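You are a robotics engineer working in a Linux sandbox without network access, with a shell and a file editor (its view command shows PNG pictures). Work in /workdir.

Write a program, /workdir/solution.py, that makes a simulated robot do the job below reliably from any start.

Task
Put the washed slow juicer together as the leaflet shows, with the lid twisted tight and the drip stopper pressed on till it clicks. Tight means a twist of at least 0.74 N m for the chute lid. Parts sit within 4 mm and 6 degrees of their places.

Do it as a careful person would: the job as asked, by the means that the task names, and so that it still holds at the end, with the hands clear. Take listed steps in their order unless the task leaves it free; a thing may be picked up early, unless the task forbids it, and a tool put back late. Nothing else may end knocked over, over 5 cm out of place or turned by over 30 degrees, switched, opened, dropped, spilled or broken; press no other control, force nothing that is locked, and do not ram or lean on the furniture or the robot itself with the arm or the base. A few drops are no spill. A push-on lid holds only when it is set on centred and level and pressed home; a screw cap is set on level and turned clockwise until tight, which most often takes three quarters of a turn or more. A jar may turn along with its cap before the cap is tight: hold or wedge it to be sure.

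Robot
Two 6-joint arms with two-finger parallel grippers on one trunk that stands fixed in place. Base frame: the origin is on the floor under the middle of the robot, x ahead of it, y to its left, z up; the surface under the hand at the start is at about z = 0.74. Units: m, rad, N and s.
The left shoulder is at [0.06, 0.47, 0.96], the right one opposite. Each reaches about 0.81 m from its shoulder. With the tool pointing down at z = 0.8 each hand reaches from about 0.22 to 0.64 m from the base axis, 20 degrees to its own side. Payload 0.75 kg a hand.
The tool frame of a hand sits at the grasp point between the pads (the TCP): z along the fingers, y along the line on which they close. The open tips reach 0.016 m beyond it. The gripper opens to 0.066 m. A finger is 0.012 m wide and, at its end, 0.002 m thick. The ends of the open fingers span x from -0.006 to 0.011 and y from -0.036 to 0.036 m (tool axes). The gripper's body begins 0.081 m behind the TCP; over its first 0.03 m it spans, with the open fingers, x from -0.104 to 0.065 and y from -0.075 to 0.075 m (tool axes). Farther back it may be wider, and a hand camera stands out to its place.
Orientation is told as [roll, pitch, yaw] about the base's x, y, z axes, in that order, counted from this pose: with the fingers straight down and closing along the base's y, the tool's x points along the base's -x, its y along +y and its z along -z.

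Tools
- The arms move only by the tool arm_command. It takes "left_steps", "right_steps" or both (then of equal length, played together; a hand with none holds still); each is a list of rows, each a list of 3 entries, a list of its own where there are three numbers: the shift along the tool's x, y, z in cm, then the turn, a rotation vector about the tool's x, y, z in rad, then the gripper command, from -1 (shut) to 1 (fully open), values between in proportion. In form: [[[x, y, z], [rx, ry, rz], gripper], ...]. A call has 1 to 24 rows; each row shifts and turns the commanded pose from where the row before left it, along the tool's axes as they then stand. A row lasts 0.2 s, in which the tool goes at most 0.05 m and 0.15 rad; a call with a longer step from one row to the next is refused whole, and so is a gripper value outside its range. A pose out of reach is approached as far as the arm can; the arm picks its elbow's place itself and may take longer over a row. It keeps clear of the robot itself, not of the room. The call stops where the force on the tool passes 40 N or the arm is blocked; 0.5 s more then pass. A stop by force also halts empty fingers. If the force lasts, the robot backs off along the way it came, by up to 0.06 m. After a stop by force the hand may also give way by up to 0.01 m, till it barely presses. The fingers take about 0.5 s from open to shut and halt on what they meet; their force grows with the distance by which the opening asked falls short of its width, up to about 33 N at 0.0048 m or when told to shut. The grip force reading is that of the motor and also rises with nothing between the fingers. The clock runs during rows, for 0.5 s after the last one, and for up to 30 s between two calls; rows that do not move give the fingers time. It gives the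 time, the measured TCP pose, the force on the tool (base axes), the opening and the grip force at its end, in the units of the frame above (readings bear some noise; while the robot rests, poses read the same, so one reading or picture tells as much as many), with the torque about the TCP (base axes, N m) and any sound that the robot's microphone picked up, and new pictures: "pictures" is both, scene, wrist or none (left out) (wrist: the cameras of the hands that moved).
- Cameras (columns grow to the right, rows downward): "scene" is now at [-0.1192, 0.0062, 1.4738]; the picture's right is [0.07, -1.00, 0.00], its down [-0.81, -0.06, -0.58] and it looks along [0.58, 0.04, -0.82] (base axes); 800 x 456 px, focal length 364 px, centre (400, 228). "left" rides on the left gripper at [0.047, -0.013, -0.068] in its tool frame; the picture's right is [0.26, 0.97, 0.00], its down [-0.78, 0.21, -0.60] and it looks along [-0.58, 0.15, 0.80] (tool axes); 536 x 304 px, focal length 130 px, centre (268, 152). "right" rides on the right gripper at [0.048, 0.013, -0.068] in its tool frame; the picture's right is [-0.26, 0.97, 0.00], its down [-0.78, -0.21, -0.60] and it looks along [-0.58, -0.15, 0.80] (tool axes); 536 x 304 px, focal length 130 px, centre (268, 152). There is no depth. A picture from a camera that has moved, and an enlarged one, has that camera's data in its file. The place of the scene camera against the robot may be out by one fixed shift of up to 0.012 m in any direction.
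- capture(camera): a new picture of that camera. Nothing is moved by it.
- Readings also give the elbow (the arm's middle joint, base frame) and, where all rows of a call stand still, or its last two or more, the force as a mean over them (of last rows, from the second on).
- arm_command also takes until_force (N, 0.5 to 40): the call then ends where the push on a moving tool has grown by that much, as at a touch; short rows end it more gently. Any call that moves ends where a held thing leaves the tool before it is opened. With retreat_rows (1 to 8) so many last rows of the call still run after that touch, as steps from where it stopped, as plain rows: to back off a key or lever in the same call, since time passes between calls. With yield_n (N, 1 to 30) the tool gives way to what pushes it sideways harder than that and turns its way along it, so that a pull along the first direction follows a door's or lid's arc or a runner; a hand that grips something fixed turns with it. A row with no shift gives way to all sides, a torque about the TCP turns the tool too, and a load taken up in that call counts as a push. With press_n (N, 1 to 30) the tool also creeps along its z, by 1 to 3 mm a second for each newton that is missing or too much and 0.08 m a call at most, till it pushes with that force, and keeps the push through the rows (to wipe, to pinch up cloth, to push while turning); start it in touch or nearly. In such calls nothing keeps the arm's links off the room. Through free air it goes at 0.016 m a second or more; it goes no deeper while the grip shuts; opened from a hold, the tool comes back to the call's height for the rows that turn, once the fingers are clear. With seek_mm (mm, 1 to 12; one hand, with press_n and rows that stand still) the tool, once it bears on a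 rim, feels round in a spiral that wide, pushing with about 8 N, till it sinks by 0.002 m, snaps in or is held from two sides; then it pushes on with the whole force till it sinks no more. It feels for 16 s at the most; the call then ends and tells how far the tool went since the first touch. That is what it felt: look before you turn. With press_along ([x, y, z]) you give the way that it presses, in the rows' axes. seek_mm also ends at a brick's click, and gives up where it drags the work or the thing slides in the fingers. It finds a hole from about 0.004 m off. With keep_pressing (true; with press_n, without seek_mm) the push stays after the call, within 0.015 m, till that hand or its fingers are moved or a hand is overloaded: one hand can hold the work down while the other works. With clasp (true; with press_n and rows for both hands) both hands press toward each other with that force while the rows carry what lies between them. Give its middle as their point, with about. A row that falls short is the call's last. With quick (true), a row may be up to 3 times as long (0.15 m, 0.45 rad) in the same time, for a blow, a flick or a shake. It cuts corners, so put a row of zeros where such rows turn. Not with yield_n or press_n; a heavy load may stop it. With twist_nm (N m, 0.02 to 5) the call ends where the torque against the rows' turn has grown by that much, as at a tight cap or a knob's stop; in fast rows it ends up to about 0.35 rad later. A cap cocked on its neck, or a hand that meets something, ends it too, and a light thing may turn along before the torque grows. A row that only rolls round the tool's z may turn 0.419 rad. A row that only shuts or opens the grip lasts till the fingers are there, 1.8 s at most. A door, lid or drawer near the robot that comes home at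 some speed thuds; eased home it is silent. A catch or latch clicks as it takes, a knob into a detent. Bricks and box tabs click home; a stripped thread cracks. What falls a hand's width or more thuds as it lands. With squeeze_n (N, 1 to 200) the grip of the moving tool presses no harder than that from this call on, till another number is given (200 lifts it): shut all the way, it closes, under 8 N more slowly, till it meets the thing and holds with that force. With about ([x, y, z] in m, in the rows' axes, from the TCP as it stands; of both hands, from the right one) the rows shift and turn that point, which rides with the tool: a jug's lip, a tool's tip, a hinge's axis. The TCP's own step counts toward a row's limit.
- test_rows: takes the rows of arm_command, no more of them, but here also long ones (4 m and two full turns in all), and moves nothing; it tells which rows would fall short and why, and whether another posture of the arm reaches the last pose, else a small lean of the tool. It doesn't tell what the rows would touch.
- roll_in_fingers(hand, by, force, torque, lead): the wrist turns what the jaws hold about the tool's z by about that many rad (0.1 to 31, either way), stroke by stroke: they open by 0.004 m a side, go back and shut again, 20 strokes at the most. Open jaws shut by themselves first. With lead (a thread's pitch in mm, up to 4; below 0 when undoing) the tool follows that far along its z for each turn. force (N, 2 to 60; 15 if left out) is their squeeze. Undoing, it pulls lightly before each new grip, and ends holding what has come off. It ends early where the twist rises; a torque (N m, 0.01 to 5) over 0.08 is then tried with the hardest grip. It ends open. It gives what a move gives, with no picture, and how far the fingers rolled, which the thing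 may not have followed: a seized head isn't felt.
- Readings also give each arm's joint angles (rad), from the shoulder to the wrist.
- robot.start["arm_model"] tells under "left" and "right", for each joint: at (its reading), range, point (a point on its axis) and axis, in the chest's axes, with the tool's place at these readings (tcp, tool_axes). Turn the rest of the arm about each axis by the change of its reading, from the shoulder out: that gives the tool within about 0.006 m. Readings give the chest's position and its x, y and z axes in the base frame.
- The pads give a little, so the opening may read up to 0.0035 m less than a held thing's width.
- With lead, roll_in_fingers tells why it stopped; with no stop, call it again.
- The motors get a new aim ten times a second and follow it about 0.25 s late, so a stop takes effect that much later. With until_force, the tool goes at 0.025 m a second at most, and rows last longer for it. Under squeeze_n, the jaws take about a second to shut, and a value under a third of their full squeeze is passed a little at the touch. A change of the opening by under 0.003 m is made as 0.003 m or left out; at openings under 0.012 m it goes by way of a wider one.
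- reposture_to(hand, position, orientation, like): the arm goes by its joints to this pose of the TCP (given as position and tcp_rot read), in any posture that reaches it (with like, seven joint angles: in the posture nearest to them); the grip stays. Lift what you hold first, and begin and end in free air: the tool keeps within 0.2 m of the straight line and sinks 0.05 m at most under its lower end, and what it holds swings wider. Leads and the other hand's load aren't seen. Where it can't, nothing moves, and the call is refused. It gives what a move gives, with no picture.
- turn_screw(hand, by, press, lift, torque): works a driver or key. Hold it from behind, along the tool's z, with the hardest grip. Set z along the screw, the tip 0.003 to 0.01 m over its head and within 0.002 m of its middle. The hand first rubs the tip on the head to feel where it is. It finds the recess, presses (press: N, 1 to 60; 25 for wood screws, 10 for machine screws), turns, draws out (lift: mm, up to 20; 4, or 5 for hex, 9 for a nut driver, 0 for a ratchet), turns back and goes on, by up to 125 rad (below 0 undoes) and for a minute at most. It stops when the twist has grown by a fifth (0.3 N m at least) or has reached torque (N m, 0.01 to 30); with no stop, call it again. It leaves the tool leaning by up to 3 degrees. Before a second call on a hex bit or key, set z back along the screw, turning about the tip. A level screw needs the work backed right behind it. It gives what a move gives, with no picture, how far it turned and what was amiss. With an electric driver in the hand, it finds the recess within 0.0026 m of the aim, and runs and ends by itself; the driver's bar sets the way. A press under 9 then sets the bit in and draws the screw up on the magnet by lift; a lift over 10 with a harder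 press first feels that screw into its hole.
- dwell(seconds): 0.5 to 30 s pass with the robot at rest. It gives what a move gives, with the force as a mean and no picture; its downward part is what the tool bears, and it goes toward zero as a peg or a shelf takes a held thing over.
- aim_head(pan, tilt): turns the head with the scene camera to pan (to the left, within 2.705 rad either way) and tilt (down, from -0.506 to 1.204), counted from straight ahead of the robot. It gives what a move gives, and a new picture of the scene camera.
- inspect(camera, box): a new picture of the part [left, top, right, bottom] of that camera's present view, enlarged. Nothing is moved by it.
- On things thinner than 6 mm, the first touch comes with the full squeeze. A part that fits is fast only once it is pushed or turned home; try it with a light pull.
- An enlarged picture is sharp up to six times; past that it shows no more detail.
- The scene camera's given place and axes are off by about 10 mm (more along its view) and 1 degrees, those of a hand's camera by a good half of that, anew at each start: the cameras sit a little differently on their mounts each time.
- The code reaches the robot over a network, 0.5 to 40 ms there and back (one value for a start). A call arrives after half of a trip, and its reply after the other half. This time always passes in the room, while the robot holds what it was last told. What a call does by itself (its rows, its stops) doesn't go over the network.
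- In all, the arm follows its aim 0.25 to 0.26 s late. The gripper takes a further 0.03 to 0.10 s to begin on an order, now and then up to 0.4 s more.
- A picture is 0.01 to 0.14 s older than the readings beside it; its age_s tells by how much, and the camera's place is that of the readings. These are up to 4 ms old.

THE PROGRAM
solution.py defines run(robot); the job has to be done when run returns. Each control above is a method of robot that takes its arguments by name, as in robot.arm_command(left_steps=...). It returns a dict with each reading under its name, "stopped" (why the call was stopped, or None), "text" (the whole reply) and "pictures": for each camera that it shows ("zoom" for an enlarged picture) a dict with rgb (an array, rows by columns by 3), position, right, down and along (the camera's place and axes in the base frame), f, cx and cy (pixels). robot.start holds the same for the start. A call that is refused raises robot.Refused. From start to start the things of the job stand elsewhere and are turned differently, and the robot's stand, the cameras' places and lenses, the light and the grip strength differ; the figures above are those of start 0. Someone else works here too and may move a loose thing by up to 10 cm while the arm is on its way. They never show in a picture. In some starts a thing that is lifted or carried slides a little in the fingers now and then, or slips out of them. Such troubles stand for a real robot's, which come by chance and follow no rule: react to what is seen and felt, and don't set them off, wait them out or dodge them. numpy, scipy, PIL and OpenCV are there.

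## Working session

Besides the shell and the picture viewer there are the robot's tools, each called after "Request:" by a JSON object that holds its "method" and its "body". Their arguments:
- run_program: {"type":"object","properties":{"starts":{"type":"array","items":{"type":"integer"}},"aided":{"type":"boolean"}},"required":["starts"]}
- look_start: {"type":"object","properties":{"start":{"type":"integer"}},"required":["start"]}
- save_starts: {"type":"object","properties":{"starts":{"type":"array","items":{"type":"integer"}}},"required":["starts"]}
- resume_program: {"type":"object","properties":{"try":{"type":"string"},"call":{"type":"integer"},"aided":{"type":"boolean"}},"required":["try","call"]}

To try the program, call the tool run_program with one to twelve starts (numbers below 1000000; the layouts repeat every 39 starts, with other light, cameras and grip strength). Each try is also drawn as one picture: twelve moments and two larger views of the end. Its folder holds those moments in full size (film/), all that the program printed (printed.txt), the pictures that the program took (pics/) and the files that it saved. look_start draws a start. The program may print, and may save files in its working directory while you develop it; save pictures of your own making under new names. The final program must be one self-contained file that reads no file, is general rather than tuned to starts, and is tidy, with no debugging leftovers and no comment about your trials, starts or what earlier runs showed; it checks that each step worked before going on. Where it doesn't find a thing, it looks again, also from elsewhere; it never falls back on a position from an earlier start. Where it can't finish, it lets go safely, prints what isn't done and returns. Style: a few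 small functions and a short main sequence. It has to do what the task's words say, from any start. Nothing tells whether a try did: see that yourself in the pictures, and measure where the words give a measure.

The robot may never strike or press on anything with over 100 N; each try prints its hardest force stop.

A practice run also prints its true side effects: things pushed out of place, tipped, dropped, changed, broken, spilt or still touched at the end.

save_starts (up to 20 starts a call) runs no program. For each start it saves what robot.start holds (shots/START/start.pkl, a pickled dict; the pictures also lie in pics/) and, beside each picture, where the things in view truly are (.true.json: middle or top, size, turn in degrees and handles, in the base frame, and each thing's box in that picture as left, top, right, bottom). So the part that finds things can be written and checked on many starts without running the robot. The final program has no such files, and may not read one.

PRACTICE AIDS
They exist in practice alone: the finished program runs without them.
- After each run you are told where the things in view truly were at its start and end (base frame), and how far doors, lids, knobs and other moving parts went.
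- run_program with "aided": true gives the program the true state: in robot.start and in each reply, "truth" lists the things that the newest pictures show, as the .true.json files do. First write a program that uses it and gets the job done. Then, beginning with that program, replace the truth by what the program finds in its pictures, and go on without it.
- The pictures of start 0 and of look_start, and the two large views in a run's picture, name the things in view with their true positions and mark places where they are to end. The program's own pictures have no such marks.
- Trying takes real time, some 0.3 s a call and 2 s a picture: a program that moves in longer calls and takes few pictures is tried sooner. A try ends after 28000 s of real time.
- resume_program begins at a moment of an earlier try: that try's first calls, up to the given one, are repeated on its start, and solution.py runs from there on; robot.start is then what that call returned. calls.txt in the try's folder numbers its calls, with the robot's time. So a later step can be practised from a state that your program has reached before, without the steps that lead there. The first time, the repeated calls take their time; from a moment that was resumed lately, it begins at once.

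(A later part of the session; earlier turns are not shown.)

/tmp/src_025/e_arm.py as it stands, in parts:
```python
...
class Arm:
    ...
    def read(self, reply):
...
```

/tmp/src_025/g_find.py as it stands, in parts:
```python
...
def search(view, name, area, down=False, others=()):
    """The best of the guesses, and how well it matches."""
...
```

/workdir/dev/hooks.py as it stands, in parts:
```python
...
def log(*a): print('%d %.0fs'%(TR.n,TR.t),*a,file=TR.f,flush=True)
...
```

View /workdir/runs/025_start81/film.png

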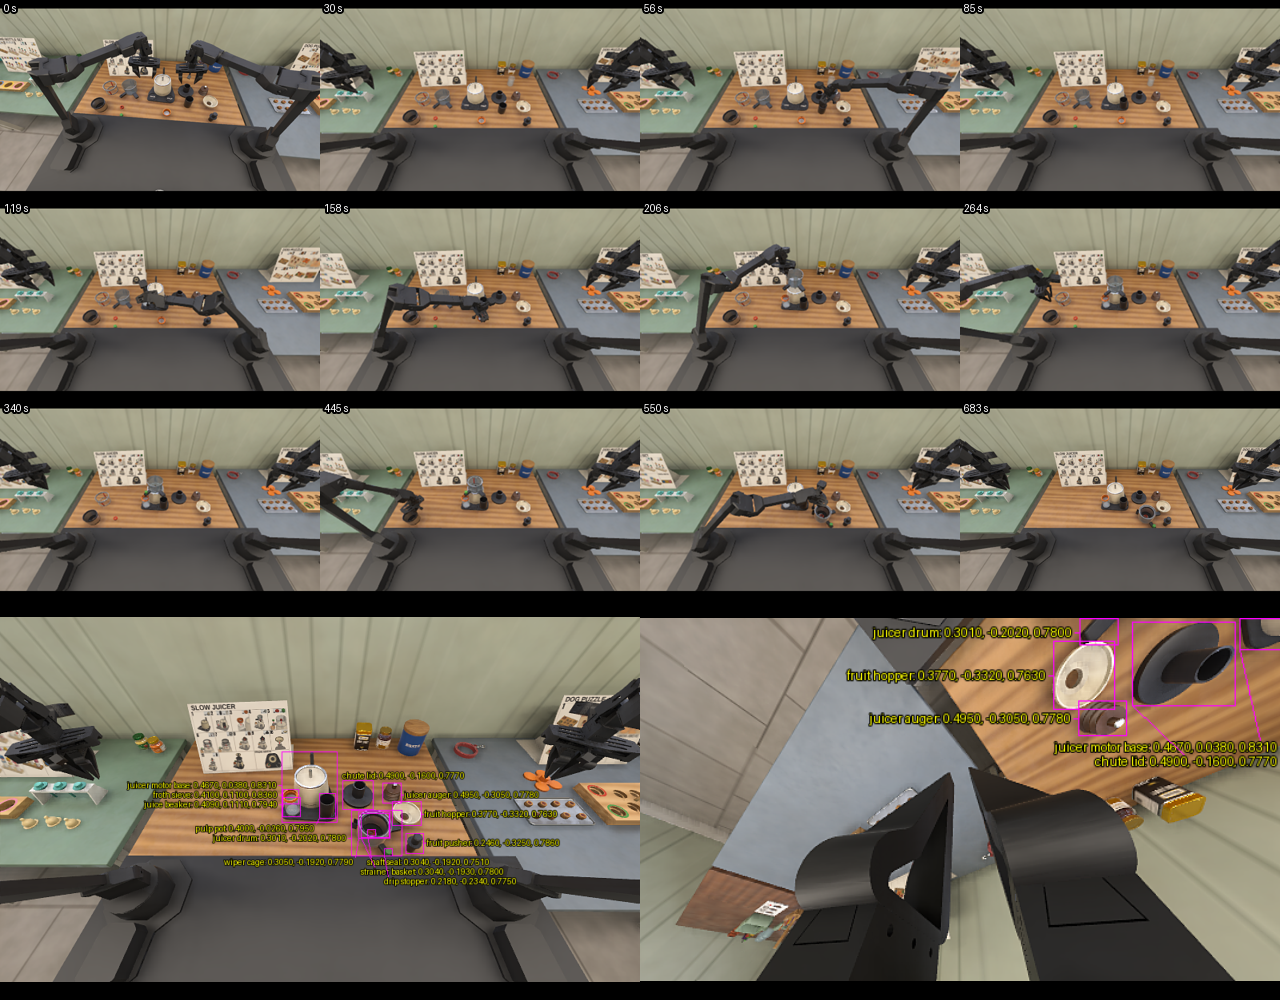

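```bash
cd /workdir && python3 - <<'E'
import glob,re,numpy as np,collections
N=collections.Counter(); W=collections.defaultdict(list); S=collections.defaultdict(list)
for f in sorted(glob.glob('runs/02[0-5]_start*/log.txt')):
    L=open(f).read().split('\n'); step=None; sd=False; lastfit=None; plan=None
    for i,l in enumerate(L):
        if 'STATE' in l: step=l.split()[3]
        if ' PLAN ' in l and 'None' not in l: plan=l
        if '- set_down' in l:
            sd=True; N[step]+=1
            fits=[x for x in L[max(0,i-14):i] if ' fit ' in x]
            g=[k for k in range(i,max(0,i-30),-1) if 'glide' in L[k]]
            if g:
                fl=[x for x in L[max(0,g[0]-8):g[0]] if ' fit ' in x]
                m=fl and re.search(r'\] %s \[(.*?)\]'%step,fl[-1])
                if m: v=np.array(m.group(1).split(),float); S[step].append(np.hypot(*v[:2]))
        m=re.search(r'- grasp w([\d.]+)',l)
        if m and 'drop_' not in step: W[step].append(float(m.group(1)))
        m=re.search(r'take_stock (\w+) misfit \[(.*?)\]',l)
        if m and sd:
            sd=False; v=np.array(m.group(2).split(),float)
            if not (np.abs(v)<[4.5,4,5]).all() and v[0]<40: print(f[5:-8],m.group(1),v,l.split('|')[1],plan and plan.split('PLAN')[1])
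print(dict(N))
for k,v in W.items(): print(k,'w',np.percentile(v,[0,5,50,95,100]).round(1),'slide',np.percentile(S[k] or [0],[50,90,97,100]).round(1))
E
for s in 50 89 90 95; do echo == $s; grep -B3 TROUBLE runs/025_start$s/log.txt | cut -c1-170; done
```

```text
020_start16 seal [ 1.4 21.9 17.9]  true 595 21 z142..163 t18 y165   seal left lean 38 flip 1 pinch 0 cost 20.9 drop 49 2.0s
== 50
160 215s      per view [['drum 395 0.09'], ['drum 715 0.07']]
160 215s       drum 496.2 227.3 z0.0 t0.0 y93 | true 545 299 z0..80 t0 y91
160 215s - lose drum 0.0s
160 215s TROUBLE in pick_up Trouble the drum is not where it was
== 89
370 515s      per view [['auger 94 0.17'], ['auger 54 0.07']]
370 515s       auger 637.6 -435.2 z-0.0 t0.0 y0 | true 743 -409 z0..76 t0 y-176
370 515s - lose auger 0.0s
370 515s TROUBLE in pick_up Trouble the auger is not where it was
== 90
390 480s      per view [['auger 100 0.10'], ['auger 75 0.11']]
390 480s       auger 518.1 -431.0 z-0.0 t0.0 y-0 | true 568 -400 z0..76 t0 y-94
390 480s - lose auger 0.0s
390 480s TROUBLE in pick_up Trouble the auger is not where it was
== 95
408 454s      per view [['seal 167 0.58'], ['seal 11 1.00']]
408 454s       seal 479.4 -41.6 z160.7 t2.0 y-0 | true 482 -33 z158..171 t4 y169
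409 458s   glide r x1 miss [-0.   1.2  1. ] 0.2deg F [ 2.7  2.1 -3.7] Mz 0.01 w29.0
409 458s TROUBLE in set_down Trouble the seal does not go down onto its seat
--
732 824s       hopper 472.9 -37.7 z275.7 t8.5 y132 | true 476 -29 z266..330 t9 y-146
733 827s    ! arm_command stopped in row 1 (right hand): the held thing left the tool; the commanded pose is now the measured one
733 827s   glide r x1 miss [-0.6 -0.7 -0.9] 8.6deg F [-2.  -3.6 -2.6] Mz 0.06 w0.0
733 827s TROUBLE in line_up Stopped the right arm was stopped: stopped in row 1 (right hand): the held thing left the tool; the commanded pose is now the measured one
--
757 855s   fit push:0.38 lid:0.83 hopp:0.95 f:0.96 | hand [-0.1  1.8 -0.5 -0.  -0.1 -0. ] pusher [ 0.5 -6.3 -4.1 -2.5  0.1  0. ] 0.8s
757 855s      per view [['pusher 140 0.43'], ['pusher 156 0.33']]
757 855s       pusher 466.5 -53.0 z292.4 t1.1 y133 | true 471 -43 z288..388 t9 y66
757 855s TROUBLE in line_up Trouble the pusher is not seen in the fingersTraceback (most recent call last):
  File "<stdin>", line 17, in <module>
TypeError: argument of type 'NoneType' is not iterable
```

```bash
cd /workdir && cat > dev/stats.py <<'E'
import glob,re,numpy as np,collections,sys
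N=collections.Counter(); W=collections.defaultdict(list); S=collections.defaultdict(list)
for f in sorted(glob.glob('runs/%s_start*/log.txt'%sys.argv[1])):
    L=open(f).read().split('\n'); step=''; sd=False; lastfit=None; plan=None
    for i,l in enumerate(L):
        if 'STATE' in l: step=l.split()[3]
        if ' PLAN ' in l and 'None' not in l: plan=l
        if '- set_down' in l:
            sd=True; N[step]+=1
            g=[k for k in range(i,max(0,i-30),-1) if 'glide' in L[k]]
            if g:
                fl=[x for x in L[max(0,g[0]-8):g[0]] if ' fit ' in x]
                m=fl and re.search(r'\] %s \[(.*?)\]'%step,fl[-1])
                if m: v=np.array(m.group(1).split(),float); S[step].append(np.hypot(*v[:2]))
        m=re.search(r'- grasp w([\d.]+)',l)
        if m and plan: W[plan.split()[3]+plan.split('pinch')[1][:2]].append(float(m.group(1)))
        m=re.search(r'take_stock (\w+) misfit \[(.*?)\]',l)
        if m and sd:
            sd=False; v=np.array(m.group(2).split(),float)
            if not (np.abs(v)<[4.5,4,5]).all() and v[0]<40: print(f[5:-8],m.group(1),v,l.split('|')[1],plan and plan.split('PLAN')[1])
print(dict(N))
for k,v in sorted(W.items()): print(k,'w',np.percentile(v,[0,5,50,95,100]).round(1),'slide',np.percentile(S[k[:-2]] or [0],[50,90,97,100]).round(1))
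E
python3 dev/stats.py '02[0-5]'; sed -n '/STATE hopper/,$p' runs/025_start95/log.txt | grep -v "per view\| fit " | cut -c1-170 | tail -75
```

```text
020_start16 seal [ 1.4 21.9 17.9]  true 595 21 z142..163 t18 y165   seal left lean 38 flip 1 pinch 0 cost 20.9 drop 49 2.0s
022_start45 seal [ 0.1 22.  18. ]  true 518 -40 z143..163 t18 y10   seal right lean 24 flip 1 pinch 0 cost 18.2 drop 34 7.1s
022_start49 seal [ 2.2 22.5 22.6]  true 545 6 z143..165 t24 y174   seal left lean 30 flip 1 pinch 0 cost 17.7 drop 42 5.7s
023_start41 seal [ 1.2 24.3 26. ]  true 494 17 z143..166 t26 y-149   seal left lean 20 flip 1 pinch 0 cost 15.1 drop 30 13.3s
023_start43 seal [ 1.9 24.4 36.7]  true 576 62 z138..171 t36 y-52   seal left lean 26 flip 1 pinch 0 cost 16.7 drop 37 3.3s
025_start50 seal [ 1.4 23.9 26.9]  true 526 -3 z142..167 t27 y-54   seal left lean 30 flip 1 pinch 0 cost 18.2 drop 41 4.2s
025_start81 basket [ 5.2 11.4  1.2]  true 495 34 z135..206 t1 y13   basket left lean 22 flip 0 pinch 1 cost 8.9 drop 19 6.5s
025_start88 seal [ 1.2 22.4 18.9]  true 545 6 z143..163 t18 y173   seal left lean 30 flip 1 pinch 0 cost 17.6 drop 41 7.6s
025_start89 seal [ 1.1 24.  27.8]  true 527 -4 z143..166 t28 y-89   seal left lean 34 flip 1 pinch 0 cost 18.3 drop 45 4.9s
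{'pot': 39, 'beaker': 39, 'sieve': 38, 'drum': 39, 'stopper': 41, 'seal': 46, 'cage': 37, 'basket': 36, 'auger': 35, 'lid': 39, 'hopper': 36, 'pusher': 32, '': 16}
auger 0 w [16.6 16.6 16.9 17.2 17.3] slide [0.2 0.7 1.1 1.4]
basket 1 w [2.  2.2 2.9 4.  8.4] slide [0.1 0.6 1.1 3.4]
beaker 0 w [55.2 55.2 55.9 56.8 56.9] slide [0.1 0.4 1.  1.2]
cage 1 w [2.  2.1 2.9 3.5 4.9] slide [0.1 0.3 0.4 0.4]
drum 1 w [2.2 2.4 3.1 3.9 4.4] slide [0.1 0.4 0.5 0.9]
hopper 1 w [1.2 1.4 3.  4.5 4.6] slide [0.1 0.7 1.  1.1]
lid 0 w [48.5 48.6 49.5 50.2 50.3] slide [0.2 0.7 1.1 1.8]
pot 0 w [54.9 55.1 56.3 56.9 57. ] slide [0.2 0.4 0.5 0.8]
pusher 0 w [26.6 26.6 27.  27.4 27.5] slide [0.3 0.6 0.8 1.2]
seal 0 w [24.5 25.  26.4 27.4 27.5] slide [0.  0.7 0.8 1.1]
sieve 0 w [54.7 55.  56.4 56.9 57. ] slide [0.  0.2 0.2 0.2]
stopper 0 w [19.8 19.9 20.4 21.  21.1] slide [0.1 0.5 0.6 0.7]
741 836s       drum 466.6 -43.1 z121.1 t0.4 y-97 | true 470 -35 z120..200 t0 y-97
741 836s - take_stock hopper misfit [1.7 1.8 0. ] | true 481 -36 z251..297 t0 y-145 | base base 452.8 -40.3 z0.0 t0.0 y-96 true 455 -32 z0..182 t0 y-96 2.2s
741 836s DONE hopper [1.7 1.8 0. ] | true 481 -36 z251..297 t0 y-145
741 836s STATE pusher {'arm_command': '379:1039s', 'aim_head': '1:3s', 'inspectscene': '226:410s', 'inspectleft': '45:61s', 'inspectright': '90:109s'} cpu 317 mem 271192
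741 836s - clear_hands  0.0s
744 836s       base 452.9 -40.3 z0.0 t0.0 y-96 | true 455 -32 z0..182 t0 y-96
744 836s       drum 466.7 -42.8 z121.1 t0.4 y-97 | true 470 -35 z120..200 t0 y-97
744 836s - take_stock pusher misfit [ 462.5 -216.6    0. ] | true 267 -446 z0..92 t0 y-65 | base base 452.9 -40.3 z0.0 t0.0 y-96 true 455 -32 z0..182 t0 y-96 1.2s
744 836s PLAN pusher right lean 35 flip 0 pinch 0 cost 2.3 drop 0 0.1s
744 836s - plan_part  0.1s
745 844s   travel r miss 2
747 844s       pusher 262.9 -452.9 z-0.0 t0.0 y-0 | true 267 -446 z0..92 t0 y-65
749 844s       pusher 263.0 -453.0 z-0.1 t0.0 y0 | true 267 -446 z0..92 t0 y-65
750 846s   glide r x1 miss [ 0.1  0.6 -1.1] 0.3deg F [-0.2  1.5  2.7] Mz -0.05 w49.0
751 847s - grasp w26.9 g33.3 0.0s
752 848s   glide r x1 miss [-1.5 -0.1 -0.7] 0.8deg F [-1.2 -1.  -5.9] Mz 0.05 w26.9
754 848s       pusher 264.8 -453.0 z40.7 t1.1 y-0 | true 269 -445 z40..133 t1 y-65
754 848s - pick_up  2.0s
755 855s   travel r miss 8
757 855s       pusher 464.0 -55.7 z296.4 t2.0 y133 | true 471 -43 z288..388 t9 y66
757 855s       pusher 466.5 -53.0 z292.4 t1.1 y133 | true 471 -43 z288..388 t9 y66
757 855s TROUBLE in line_up Trouble the pusher is not seen in the fingers
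760 858s       pusher 463.4 -55.9 z296.8 t1.8 y132 | true 471 -43 z288..389 t9 y66
760 858s       pusher 466.0 -53.2 z292.6 t1.4 y132 | true 471 -43 z288..389 t9 y66
761 862s   glide r x1 miss [-1.7 -0.4  3.9] 0.3deg F [-5.3 -5.  -7. ] Mz 0.09 w27.1
762 866s   travel r miss 4
764 866s       pusher 303.7 -219.1 z32.8 t0.9 y71 | true 314 -213 z24..126 t12 y4
764 866s       pusher 310.3 -220.4 z29.7 t11.1 y71 | true 314 -213 z24..126 t12 y4
765 868s   glide r x1 miss [-2.5  0.  -6.4] 1.3deg F [-1.6 -3.8 11.3] Mz -0.04 w27.1
768 872s   glide r x1 miss [-1.2 -0.1 -1.9] 0.8deg F [ 1.4 -0.4 -6.1] Mz 0.07 w37.2
768 872s - put_aside  3.3s
769 876s   travel r miss 2
769 876s - clear_hands  3.5s
771 876s - lose pusher 0.0s
771 876s - trace pusher ['0.97 pusher 317.8 -222.3 z-0.0 t0.0 y0'] | true 321 -215 z0..92 t0 y4 0.7s
772 876s       pusher 317.6 -222.2 z-0.0 t0.0 y0 | true 321 -215 z0..92 t0 y4
772 876s       pusher 318.2 -222.5 z-1.0 t0.0 y0 | true 321 -215 z0..92 t0 y4
772 876s - choose pusher 317.6 -222.2 z-0.0 t0.0 y0 0.4s
773 876s       pusher 317.6 -222.2 z-0.0 t0.0 y0 | true 321 -215 z0..92 t0 y4
773 876s - confirm True pusher 317.6 -222.2 z-0.0 t0.0 y0 0.3s
774 876s       base 452.8 -40.3 z0.0 t0.0 y-96 | true 455 -32 z0..182 t0 y-96
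774 876s       drum 466.8 -42.4 z121.1 t0.7 y-97 | true 470 -35 z120..200 t0 y-97
774 876s - take_stock pusher misfit [ 240.3 -216.6    0. ] | true 321 -215 z0..92 t0 y4 | base base 452.8 -40.3 z0.0 t0.0 y-96 true 455 -32 z0..182 t0 y-96 3.2s
774 876s PLAN pusher right lean 35 flip 0 pinch 0 cost 2.1 drop 0 0.1s
774 876s - plan_part  0.1s
775 882s   travel r miss 4
777 882s       pusher 317.6 -222.3 z-0.0 t0.0 y0 | true 321 -215 z0..92 t0 y4
779 882s       pusher 317.6 -222.5 z-0.0 t0.0 y-0 | true 321 -215 z0..92 t0 y4
780 885s   glide r x1 miss [ 0.1 -1.9 -0.9] 0.2deg F [-3.5 -4.2  3.1] Mz -0.05 w49.2
781 886s   trim r x1 miss [ 0.5 -0.9 -0.3] 0.5deg F [-0.3  0.8 -4.4] Mz 0.0 w49.2
782 887s - grasp w26.6 g32.9 0.0s
783 888s   glide r x1 miss [-0.8 -0.8  0.1] 0.5deg F [-0.6  1.1 -5.9] Mz 0.02 w26.6
785 888s       pusher 319.6 -221.1 z39.9 t1.1 y-0 | true 322 -214 z40..133 t1 y4
785 888s - pick_up  2.1s
786 894s   travel r miss 6
788 894s       pusher 459.9 -55.4 z301.3 t1.0 y62 | true 463 -47 z300..393 t1 y66
788 894s - line_up pusher (92, 22, 6) misfit [22.5 84.8  1. ] 1.4s
789 896s   glide r x1 miss [ 0.5  0.5 -2.2] 0.3deg F [-0.1  1.1  2.5] Mz 0.06 w26.9
791 896s       pusher 477.4 -44.1 z274.5 t0.1 y61 | true 481 -36 z274..366 t0 y65
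791 896s - line_up pusher (56, 0, 1.8) misfit [ 1.  58.   0.1] 1.4s
792 900s   glide r x1 miss [ 0.3 -0.5  1.5] 0.3deg F [11.2 11.6  3.3] Mz -0.07 w26.9
793 901s   glide r x1 miss [1.4 0.3 0.4] 0.5deg F [9.2 9.9 3. ] Mz -0.08 w26.9
795 903s   trim r x2 miss [ 0.1 -0.4  0.3] 0.4deg F [8.2 7.4 4.2] Mz 0.05 w26.9
797 903s       pusher 478.3 -42.6 z216.4 t0.7 y61 | true 481 -35 z216..308 t1 y65
800 908s   glide r x1 miss [ 0.2  1.  -0.2] 0.2deg F [8.5 9.8 2.4] Mz -0.01 w36.7
802 908s       pusher 478.2 -42.8 z215.9 t0.4 y-95 | true 481 -35 z216..308 t0 y65
802 908s - set_down  6.1s
803 913s   travel r miss 4
803 913s - clear_hands  0.1s
806 913s       base 452.9 -40.3 z0.0 t0.0 y-96 | true 455 -32 z0..182 t0 y-96
806 913s       drum 466.8 -42.4 z121.1 t0.9 y-96 | true 470 -35 z120..200 t0 y-97
806 913s - take_stock pusher misfit [ 0.8 -0.6  0.4] | true 481 -35 z216..308 t0 y65 | base base 452.9 -40.3 z0.0 t0.0 y-96 true 455 -32 z0..182 t0 y-96 1.1s
806 913s DONE pusher [ 0.8 -0.6  0.4] | true 481 -35 z216..308 t0 y65
807 913s END base 455 -32 z0..182 t0 y-96 | drum 470 -35 z120..200 t0 y-97 | pot 386 -94 z12..97 t0 y103 | beaker 402 44 z12..97 t0 y137 | sieve 403 45 z83..109 t0 y-81 |
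807 913s cpu 339
```

```bash
cd /workdir && sed -n '/STATE seal/,/STATE cage/p' runs/025_start95/log.txt | grep -v "per view" | cut -c1-200 | sed -n '18,100p'; grep -h "PLAN seal" runs/02[0-5]*/log.txt | grep -v None | awk '{print $14}' | sort -n | tr '\n' ' '
```

```text
298 365s   fit seal:0.94 pot:0.83 | hand [-0.4 -0.2  0.2  0.  -0.1  0. ] seal [ 1.   0.7  0.7  0.3  0.9 -0. ] 0.2s
298 365s       seal 290.8 -125.9 z39.8 t1.0 y0 | true 294 -119 z40..50 t1 y164
298 365s - pick_up  2.0s
299 369s   travel r miss 3
301 369s   fit stop:0.52 seal:0.97 pot:0.72 siev:0.76 base:0.55 beak:0.27 drum:0.76 f:0.83 | hand [-0.4 -0.4 -0.1 -0.1 -0.1 -0. ] seal [-0.1 -0.1 -0.4 -0.3  0.1 -0. ] 0.8s
301 369s       seal 465.0 -68.2 z210.7 t0.6 y-1 | true 468 -60 z210..221 t0 y168
301 369s - line_up seal (88, 25, 6) misfit [27.9 85.2  0.6] 1.3s
302 371s   glide r x1 miss [-1.3  0.8  1. ] 0.2deg F [-10.9 -10.2  -1.7] Mz 0.08 w27.1
304 371s   fit seal:0.94 pot:0.76 siev:0.86 base:0.66 beak:0.51 drum:0.66 stop:0.55 f:0.98 | hand [-0.  -0.5 -0.4 -0.2 -0.  -0.1] seal [ 0.   0.   0.1 -0.  -0.  -0. ] 0.9s
304 371s       seal 475.4 -49.3 z180.9 t0.3 y-0 | true 478 -41 z180..191 t1 y168
304 371s - line_up seal (56, 6, 4) misfit [ 6.6 55.4  0.3] 1.4s
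305 374s   glide r x1 miss [-1.5  0.5  1.1] 0.2deg F [ 0.8 -0.3  2.4] Mz 0.07 w27.1
307 374s   fit seal:0.95 pot:0.97 siev:0.88 base:0.66 beak:0.54 drum:0.67 stop:0.55 f:0.98 | hand [ 0.1  0.2  0.2 -0.   0.1 -0.2] seal [-0.  -0.  -0.1 -0.   0.1  0. ] 0.8s
307 374s       seal 478.6 -43.4 z160.1 t0.2 y-0 | true 481 -35 z160..170 t1 y168
311 378s   trim r x4 miss [-0.3 -0.3  0.6] 0.5deg F [-8.5 -6.8 -1.5] Mz 0.05 w27.1
313 378s   fit seal:0.95 pot:0.97 siev:0.91 base:0.69 beak:0.54 drum:0.67 stop:0.60 f:0.96 | hand [-0.3 -0.3 -0.2  0.  -0.  -0.1] seal [ 0.  -0.   0.  -0.1  0.  -0. ] 0.8s
313 378s       seal 476.7 -42.9 z161.1 t0.6 y-0 | true 479 -35 z161..171 t0 y168
313 378s - line_up seal (36, 0, 0.8) misfit [ 0.2 35.6  0.6] 2.8s
314 381s   glide r x1 miss [-0.5 -0.2 -0.9] 0.3deg F [10.   8.1  0.3] Mz 0.05 w27.1
315 382s   glide r x1 miss [-0.9 -1.8 -4.6] 0.4deg F [9.  9.7 4.4] Mz -0.09 w27.6
319 385s   trim r x4 miss [-0.2 -0.6 -2.2] 0.5deg F [-9.3 -8.3 -1.4] Mz -0.02 w29.3
321 385s   fit seal:0.54 siev:0.91 base:0.64 beak:0.61 drum:0.71 stop:0.60 pot:1.00 f:0.71 | hand [-0.1  0.3  0.1 -0.1  0.1 -0.1] seal [-0.6 -0.4  1.8 -1.8 -0.6  0. ] 0.9s
321 385s       seal 476.6 -42.7 z151.5 t2.1 y-0 | true 480 -35 z147..164 t11 y169
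321 385s   fit seal:0.64 siev:0.94 base:0.62 beak:0.61 drum:0.71 stop:0.60 pot:1.00 f:0.73 | hand [ 0.1  0.2  0.2 -0.1 -0.  -0.7] seal [-0.7 -0.6  2.4 -7.3  5.6  0. ] 0.8s
321 385s       seal 477.0 -42.3 z152.2 t9.5 y1 | true 480 -35 z147..164 t11 y169
322 390s   glide r x1 miss [-0.8 -0.5  3.8] 0.7deg F [11.1 11.3 -1. ] Mz -0.04 w29.0
324 390s   fit seal:0.59 siev:0.79 base:0.53 beak:0.24 drum:0.60 stop:0.35 pot:1.00 f:0.78 | hand [0.2 0.6 1.1 0.1 0.1 0.2] seal [-0.  -0.   0.1 -0.3  0.3 -0. ] 0.7s
324 390s       seal 476.9 -42.1 z156.9 t1.2 y-1 | true 479 -35 z155..167 t4 y168
328 394s   trim r x4 miss [-0.4 -0.7  0.9] 1.2deg F [1.1 1.9 0. ] Mz 0.08 w29.3
330 394s   fit seal:0.63 siev:0.83 base:0.56 beak:0.35 drum:0.71 stop:0.55 pot:0.95 f:0.80 | hand [ 0.   0.1 -0.8 -0.   0.2  0.1] seal [ 0.1 -0.1  0.  -0.3  0.  -0. ] 0.6s
330 394s       seal 475.6 -42.6 z161.3 t1.1 y0 | true 478 -35 z158..171 t4 y169
330 394s - line_up seal (36, 0, 0.8) misfit [ 0.3 35.8  1.1] 2.2s
331 396s   glide r x1 miss [-2.2 -0.5 -6.7] 0.6deg F [11.5  7.2  2.6] Mz 0.12 w29.0
335 399s   trim r x4 miss [-0.8 -0.4 -3. ] 1.1deg F [-0.3 -1.   3.6] Mz 0.07 w29.0
336 400s   glide r x1 miss [-2.2 -0.9 -9.3] 1.1deg F [-5.5 -6.8  3.3] Mz 0.07 w29.0
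340 403s   trim r x4 miss [-2.1 -0.8 -9.1] 1.0deg F [-5.7 -4.7  4.2] Mz -0.06 w29.0
342 403s   fit seal:0.66 siev:0.89 base:0.64 beak:0.29 drum:0.41 stop:0.10 pot:0.91 f:0.56 | hand [ 0.3 -0.  -1.1 -0.3 -0.   0.1] seal [-0.2 -0.1 -0.2 -0.2 -0.3  0. ] 0.7s
342 403s       seal 477.3 -42.2 z157.7 t1.3 y-1 | true 480 -34 z153..166 t4 y168
343 405s   glide r x1 miss [ 1.  -1.  -1.4] 0.4deg F [-9.1 -7.9 -0.4] Mz -0.09 w29.0
345 405s   fit seal:0.68 siev:0.80 base:0.61 beak:0.35 drum:0.71 stop:0.55 pot:1.00 f:0.89 | hand [-0.4 -0.1  0.9  0.1  0.  -0. ] seal [ 0.  -0.  -0.2 -0.3 -0.3  0. ] 0.8s
345 405s       seal 477.3 -41.8 z161.7 t0.5 y-0 | true 480 -34 z159..172 t4 y169
346 407s   trim r x1 miss [ 0.1 -0.   0.1] 0.6deg F [-2.9 -2.4 -0.9] Mz 0.07 w29.0
348 407s   fit seal:0.62 siev:0.72 base:0.58 beak:0.36 drum:0.71 stop:0.55 pot:0.94 f:0.87 | hand [-0.1  0.2 -0.1 -0.   0.1  0. ] seal [ 0.   0.   0.3  0.1 -0.  -0. ] 0.8s
348 407s       seal 478.5 -43.1 z161.8 t0.6 y-0 | true 481 -35 z159..172 t4 y169
348 407s - line_up seal (36, 0, 0.8) misfit [ 0.2 36.3  0.6] 2.6s
349 410s   glide r x1 miss [-0.8 -0.3 -4.1] 0.4deg F [0.1 1.6 4.5] Mz -0.06 w29.0
353 412s   trim r x4 miss [-0.1 -0.2 -3. ] 0.4deg F [-5.1 -4.6  2.8] Mz -0.02 w29.0
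354 414s   glide r x1 miss [-0.8 -0.6 -9. ] 0.9deg F [ 3.5  1.9 11. ] Mz 0.18 w29.0
358 416s   trim r x4 miss [-0.8 -1.2 -8.8] 0.7deg F [-8.8 -7.7  5.7] Mz -0.06 w29.0
360 416s   fit seal:0.66 siev:0.73 base:0.54 beak:0.30 drum:0.63 stop:0.55 pot:0.95 f:0.80 | hand [-0.3 -0.2  1.2  0.3 -0.1  0.1] seal [-0.2  0.1 -0.2  0.4  0.  -0. ] 0.8s
360 416s       seal 478.9 -41.2 z155.1 t1.1 y-0 | true 481 -34 z153..166 t4 y169
361 419s   glide r x1 miss [-0.7  1.   2.9] 0.2deg F [ 3.7  1.8 -4.4] Mz 0.06 w29.0
363 419s   fit seal:0.60 siev:0.93 base:0.55 beak:0.37 drum:0.70 stop:0.55 pot:0.92 f:0.89 | hand [ 0.5  0.4 -1.  -0.1  0.2 -0.1] seal [ 0.1 -0.2  0.2 -1.   0.5  0. ] 0.8s
363 419s       seal 477.9 -42.6 z159.9 t1.0 y-0 | true 480 -35 z157..171 t5 y169
367 423s   trim r x4 miss [ 0.1 -0.8 -0.4] 0.9deg F [4.2 3.8 0.6] Mz 0.08 w29.0
369 423s   fit seal:0.62 siev:0.85 base:0.58 beak:0.40 drum:0.70 stop:0.65 pot:0.95 f:0.91 | hand [-0.1 -0.3  0.  -0.   0.  -0. ] seal [-0.  -0.2  0.1 -1.   0.2  0. ] 0.8s
369 423s       seal 476.3 -40.7 z161.8 t1.6 y0 | true 478 -33 z158..172 t5 y170
373 427s   trim r x4 miss [ 0.5 -0.3 -0.5] 1.8deg F [-4.2 -4.2 -1.1] Mz 0.08 w29.0
375 427s   fit seal:0.60 siev:0.87 base:0.59 beak:0.40 drum:0.71 stop:0.55 pot:0.89 f:0.82 | hand [ 0.1 -0.1  0.   0.   0.1 -0.1] seal [ 0.1 -0.   0.2 -0.4  0.3 -0. ] 0.8s
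375 427s       seal 476.2 -41.2 z162.1 t2.2 y0 | true 478 -33 z158..172 t5 y170
375 427s - line_up seal (36, 0, 0.8) misfit [ 0.7 36.6  2.2] 4.1s
376 430s   glide r x1 miss [-0.5 -0.5 -4. ] 0.3deg F [9.5 9.6 2.3] Mz 0.0 w29.0
380 433s   trim r x4 miss [-0.4 -0.3 -3.5] 0.3deg F [-4.7 -5.6  1.4] Mz 0.05 w29.0
381 434s   glide r x1 miss [-1.4 -1.  -9.9] 0.9deg F [ 2.6  0.5 10.1] Mz -0.02 w29.0
385 437s   trim r x4 miss [-1.3 -0.9 -9.6] 0.6deg F [-5.6 -6.3  5.2] Mz 0.06 w29.0
387 437s   fit seal:0.66 siev:0.83 base:0.61 beak:0.34 drum:0.38 stop:0.15 pot:1.00 f:0.91 | hand [-0.3 -0.5  0.7  0.1 -0.1  0.4] seal [-0.1 -0.2 -0.4 -1.1 -0.2  0. ] 0.8s
387 437s       seal 477.6 -40.3 z156.2 t0.7 y-0 | true 480 -33 z154..167 t4 y170
388 439s   glide r x1 miss [-0.1 -0.9  0. ] 0.1deg F [ 9.5  9.5 -1.3] Mz -0.11 w29.0
390 439s   fit seal:0.60 siev:0.58 base:0.56 beak:0.38 drum:0.54 stop:0.05 pot:0.92 f:0.77 | hand [-0.4  0.8  0.2  0.  -0.1 -0.1] seal [ 0.  -0.   0.2 -0.3  0.4 -0. ] 0.9s
390 439s       seal 477.7 -44.0 z161.3 t0.6 y-0 | true 480 -36 z160..172 t3 y170
394 444s   trim r x4 miss [ 0.1  0.3 -0.7] 1.0deg F [ 0.1 -0.6  0. ] Mz -0.03 w29.0
396 444s   fit seal:0.61 siev:0.70 base:0.54 beak:0.39 drum:0.55 stop:0.05 pot:0.89 f:0.92 | hand [ 0.2  0.  -0.2  0.1  0.1 -0. ] seal [ 0.  -0.   0.1 -0.1  0.2 -0. ] 0.8s
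396 444s       seal 476.7 -44.7 z162.5 t1.2 y0 | true 479 -37 z160..173 t3 y170
396 444s - line_up seal (36, 0, 0.8) misfit [ 0.4 37.   1.2] 2.8s
397 446s   glide r x1 miss [-2.4 -0.5 -9.2] 0.8deg F [9.1 7.1 4.1] Mz -0.03 w29.0
401 449s   trim r x4 miss [-1.1 -0.8 -6. ] 0.9deg F [-4.4 -3.2  2.8] Mz -0.1 w29.0
402 450s   glide r x1 miss [ -3.8  -2.3 -12.4] 1.6deg F [ 7.9  4.9 10.3] Mz 0.11 w29.0
406 454s   trim r x4 miss [ -2.7  -2.1 -12.7] 2.4deg F [9.5 7.4 7.6] Mz 0.17 w29.0
408 454s   fit seal:0.61 siev:0.81 base:0.58 beak:0.30 drum:0.37 stop:0.05 pot:0.90 f:0.00 f:0.91 | hand [ 0.3 -0.5  0.1 -0.  -0.   0.1] seal [-0.  -0.1 -0.  -0.3  0.1 -0. ] 1.0s
408 454s       seal 479.4 -41.6 z160.7 t2.0 y-0 | true 482 -33 z158..171 t4 y169
409 458s   glide r x1 miss [-0.   1.2  1. ] 0.2deg F [ 2.7  2.1 -3.7] Mz 0.01 w29.0
409 458s TROUBLE in set_down Trouble the seal does not go down onto its seat
412 459s   fit stop:0.00 seal:0.59 pot:0.05 siev:0.48 base:0.54 beak:0.13 drum:0.65 f:0.74 | hand [-0.1  0.7 -0.4 -0.1  0.  -0.3] seal [ 0.   0.  -0.1 -0.2  0.1 -0. ] 0.9s
drop drop drop drop drop drop drop drop drop drop drop drop drop drop drop drop drop drop drop drop drop drop drop drop drop drop drop drop drop drop drop drop drop drop drop drop drop drop drop drop drop drop drop drop drop drop drop drop drop drop drop drop drop drop drop drop drop drop drop drop drop drop drop drop drop drop drop drop 
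```

```bash
cd /workdir; ls; ls dev dev/src 2>/dev/null; wc -l src/* dev/src/* 2>/dev/null
```

```text
dev
pics
runs
shots
solution.py
src
start0
view
dev:
__pycache__
an1.py
an2.py
an3.py
an4.py
bias.py
build.py
cal.py
cal2.py
cal3.py
cal4.py
cal5.py
calf.py
dims_auger.pkl
dims_base.pkl
dims_basket.pkl
dims_drum.pkl
dims_lid.pkl
dims_pot.pkl
dims_pusher.pkl
dropset.py
dropshow.py
droptest.py
drumhead.py
drumhead2.py
err.pkl
exp1.py
exp2.py
exp3.py
fake.py
farlid.py
farlid2.py
findtest.py
flip22.py
hooks.py
lib.py
lieplan.py
look7.py
main_aided.py
main_collect.py
main_drop.py
main_fric.py
main_lie.py
main_log.py
main_probe.py
models0.py
mont.py
mounttest.py
mounttest2.py
nearplan.py
o1.txt
o2.txt
picsof.py
planseal.py
plantest.py
probefit.py
probefit2.py
probefit3.py
rec22.py
rect.py
sealcol.py
sealgeo.py
sealrel.py
set22.py
show.py
squash.py
squash2.py
squash3.py
stats.py
stiff.py
stiff2.py
surv.py
util.py
way4.py
   21 src/_head.py
   96 src/a_geom.py
  147 src/b_shape.py
  177 src/c_vision.py
   71 src/d_parts.py
  193 src/e_arm.py
  231 src/f_plan.py
  141 src/g_find.py
  186 src/h_eyes.py
  229 src/i_work.py
   81 src/j_force.py
  117 src/k_main.py
 1690 total
```

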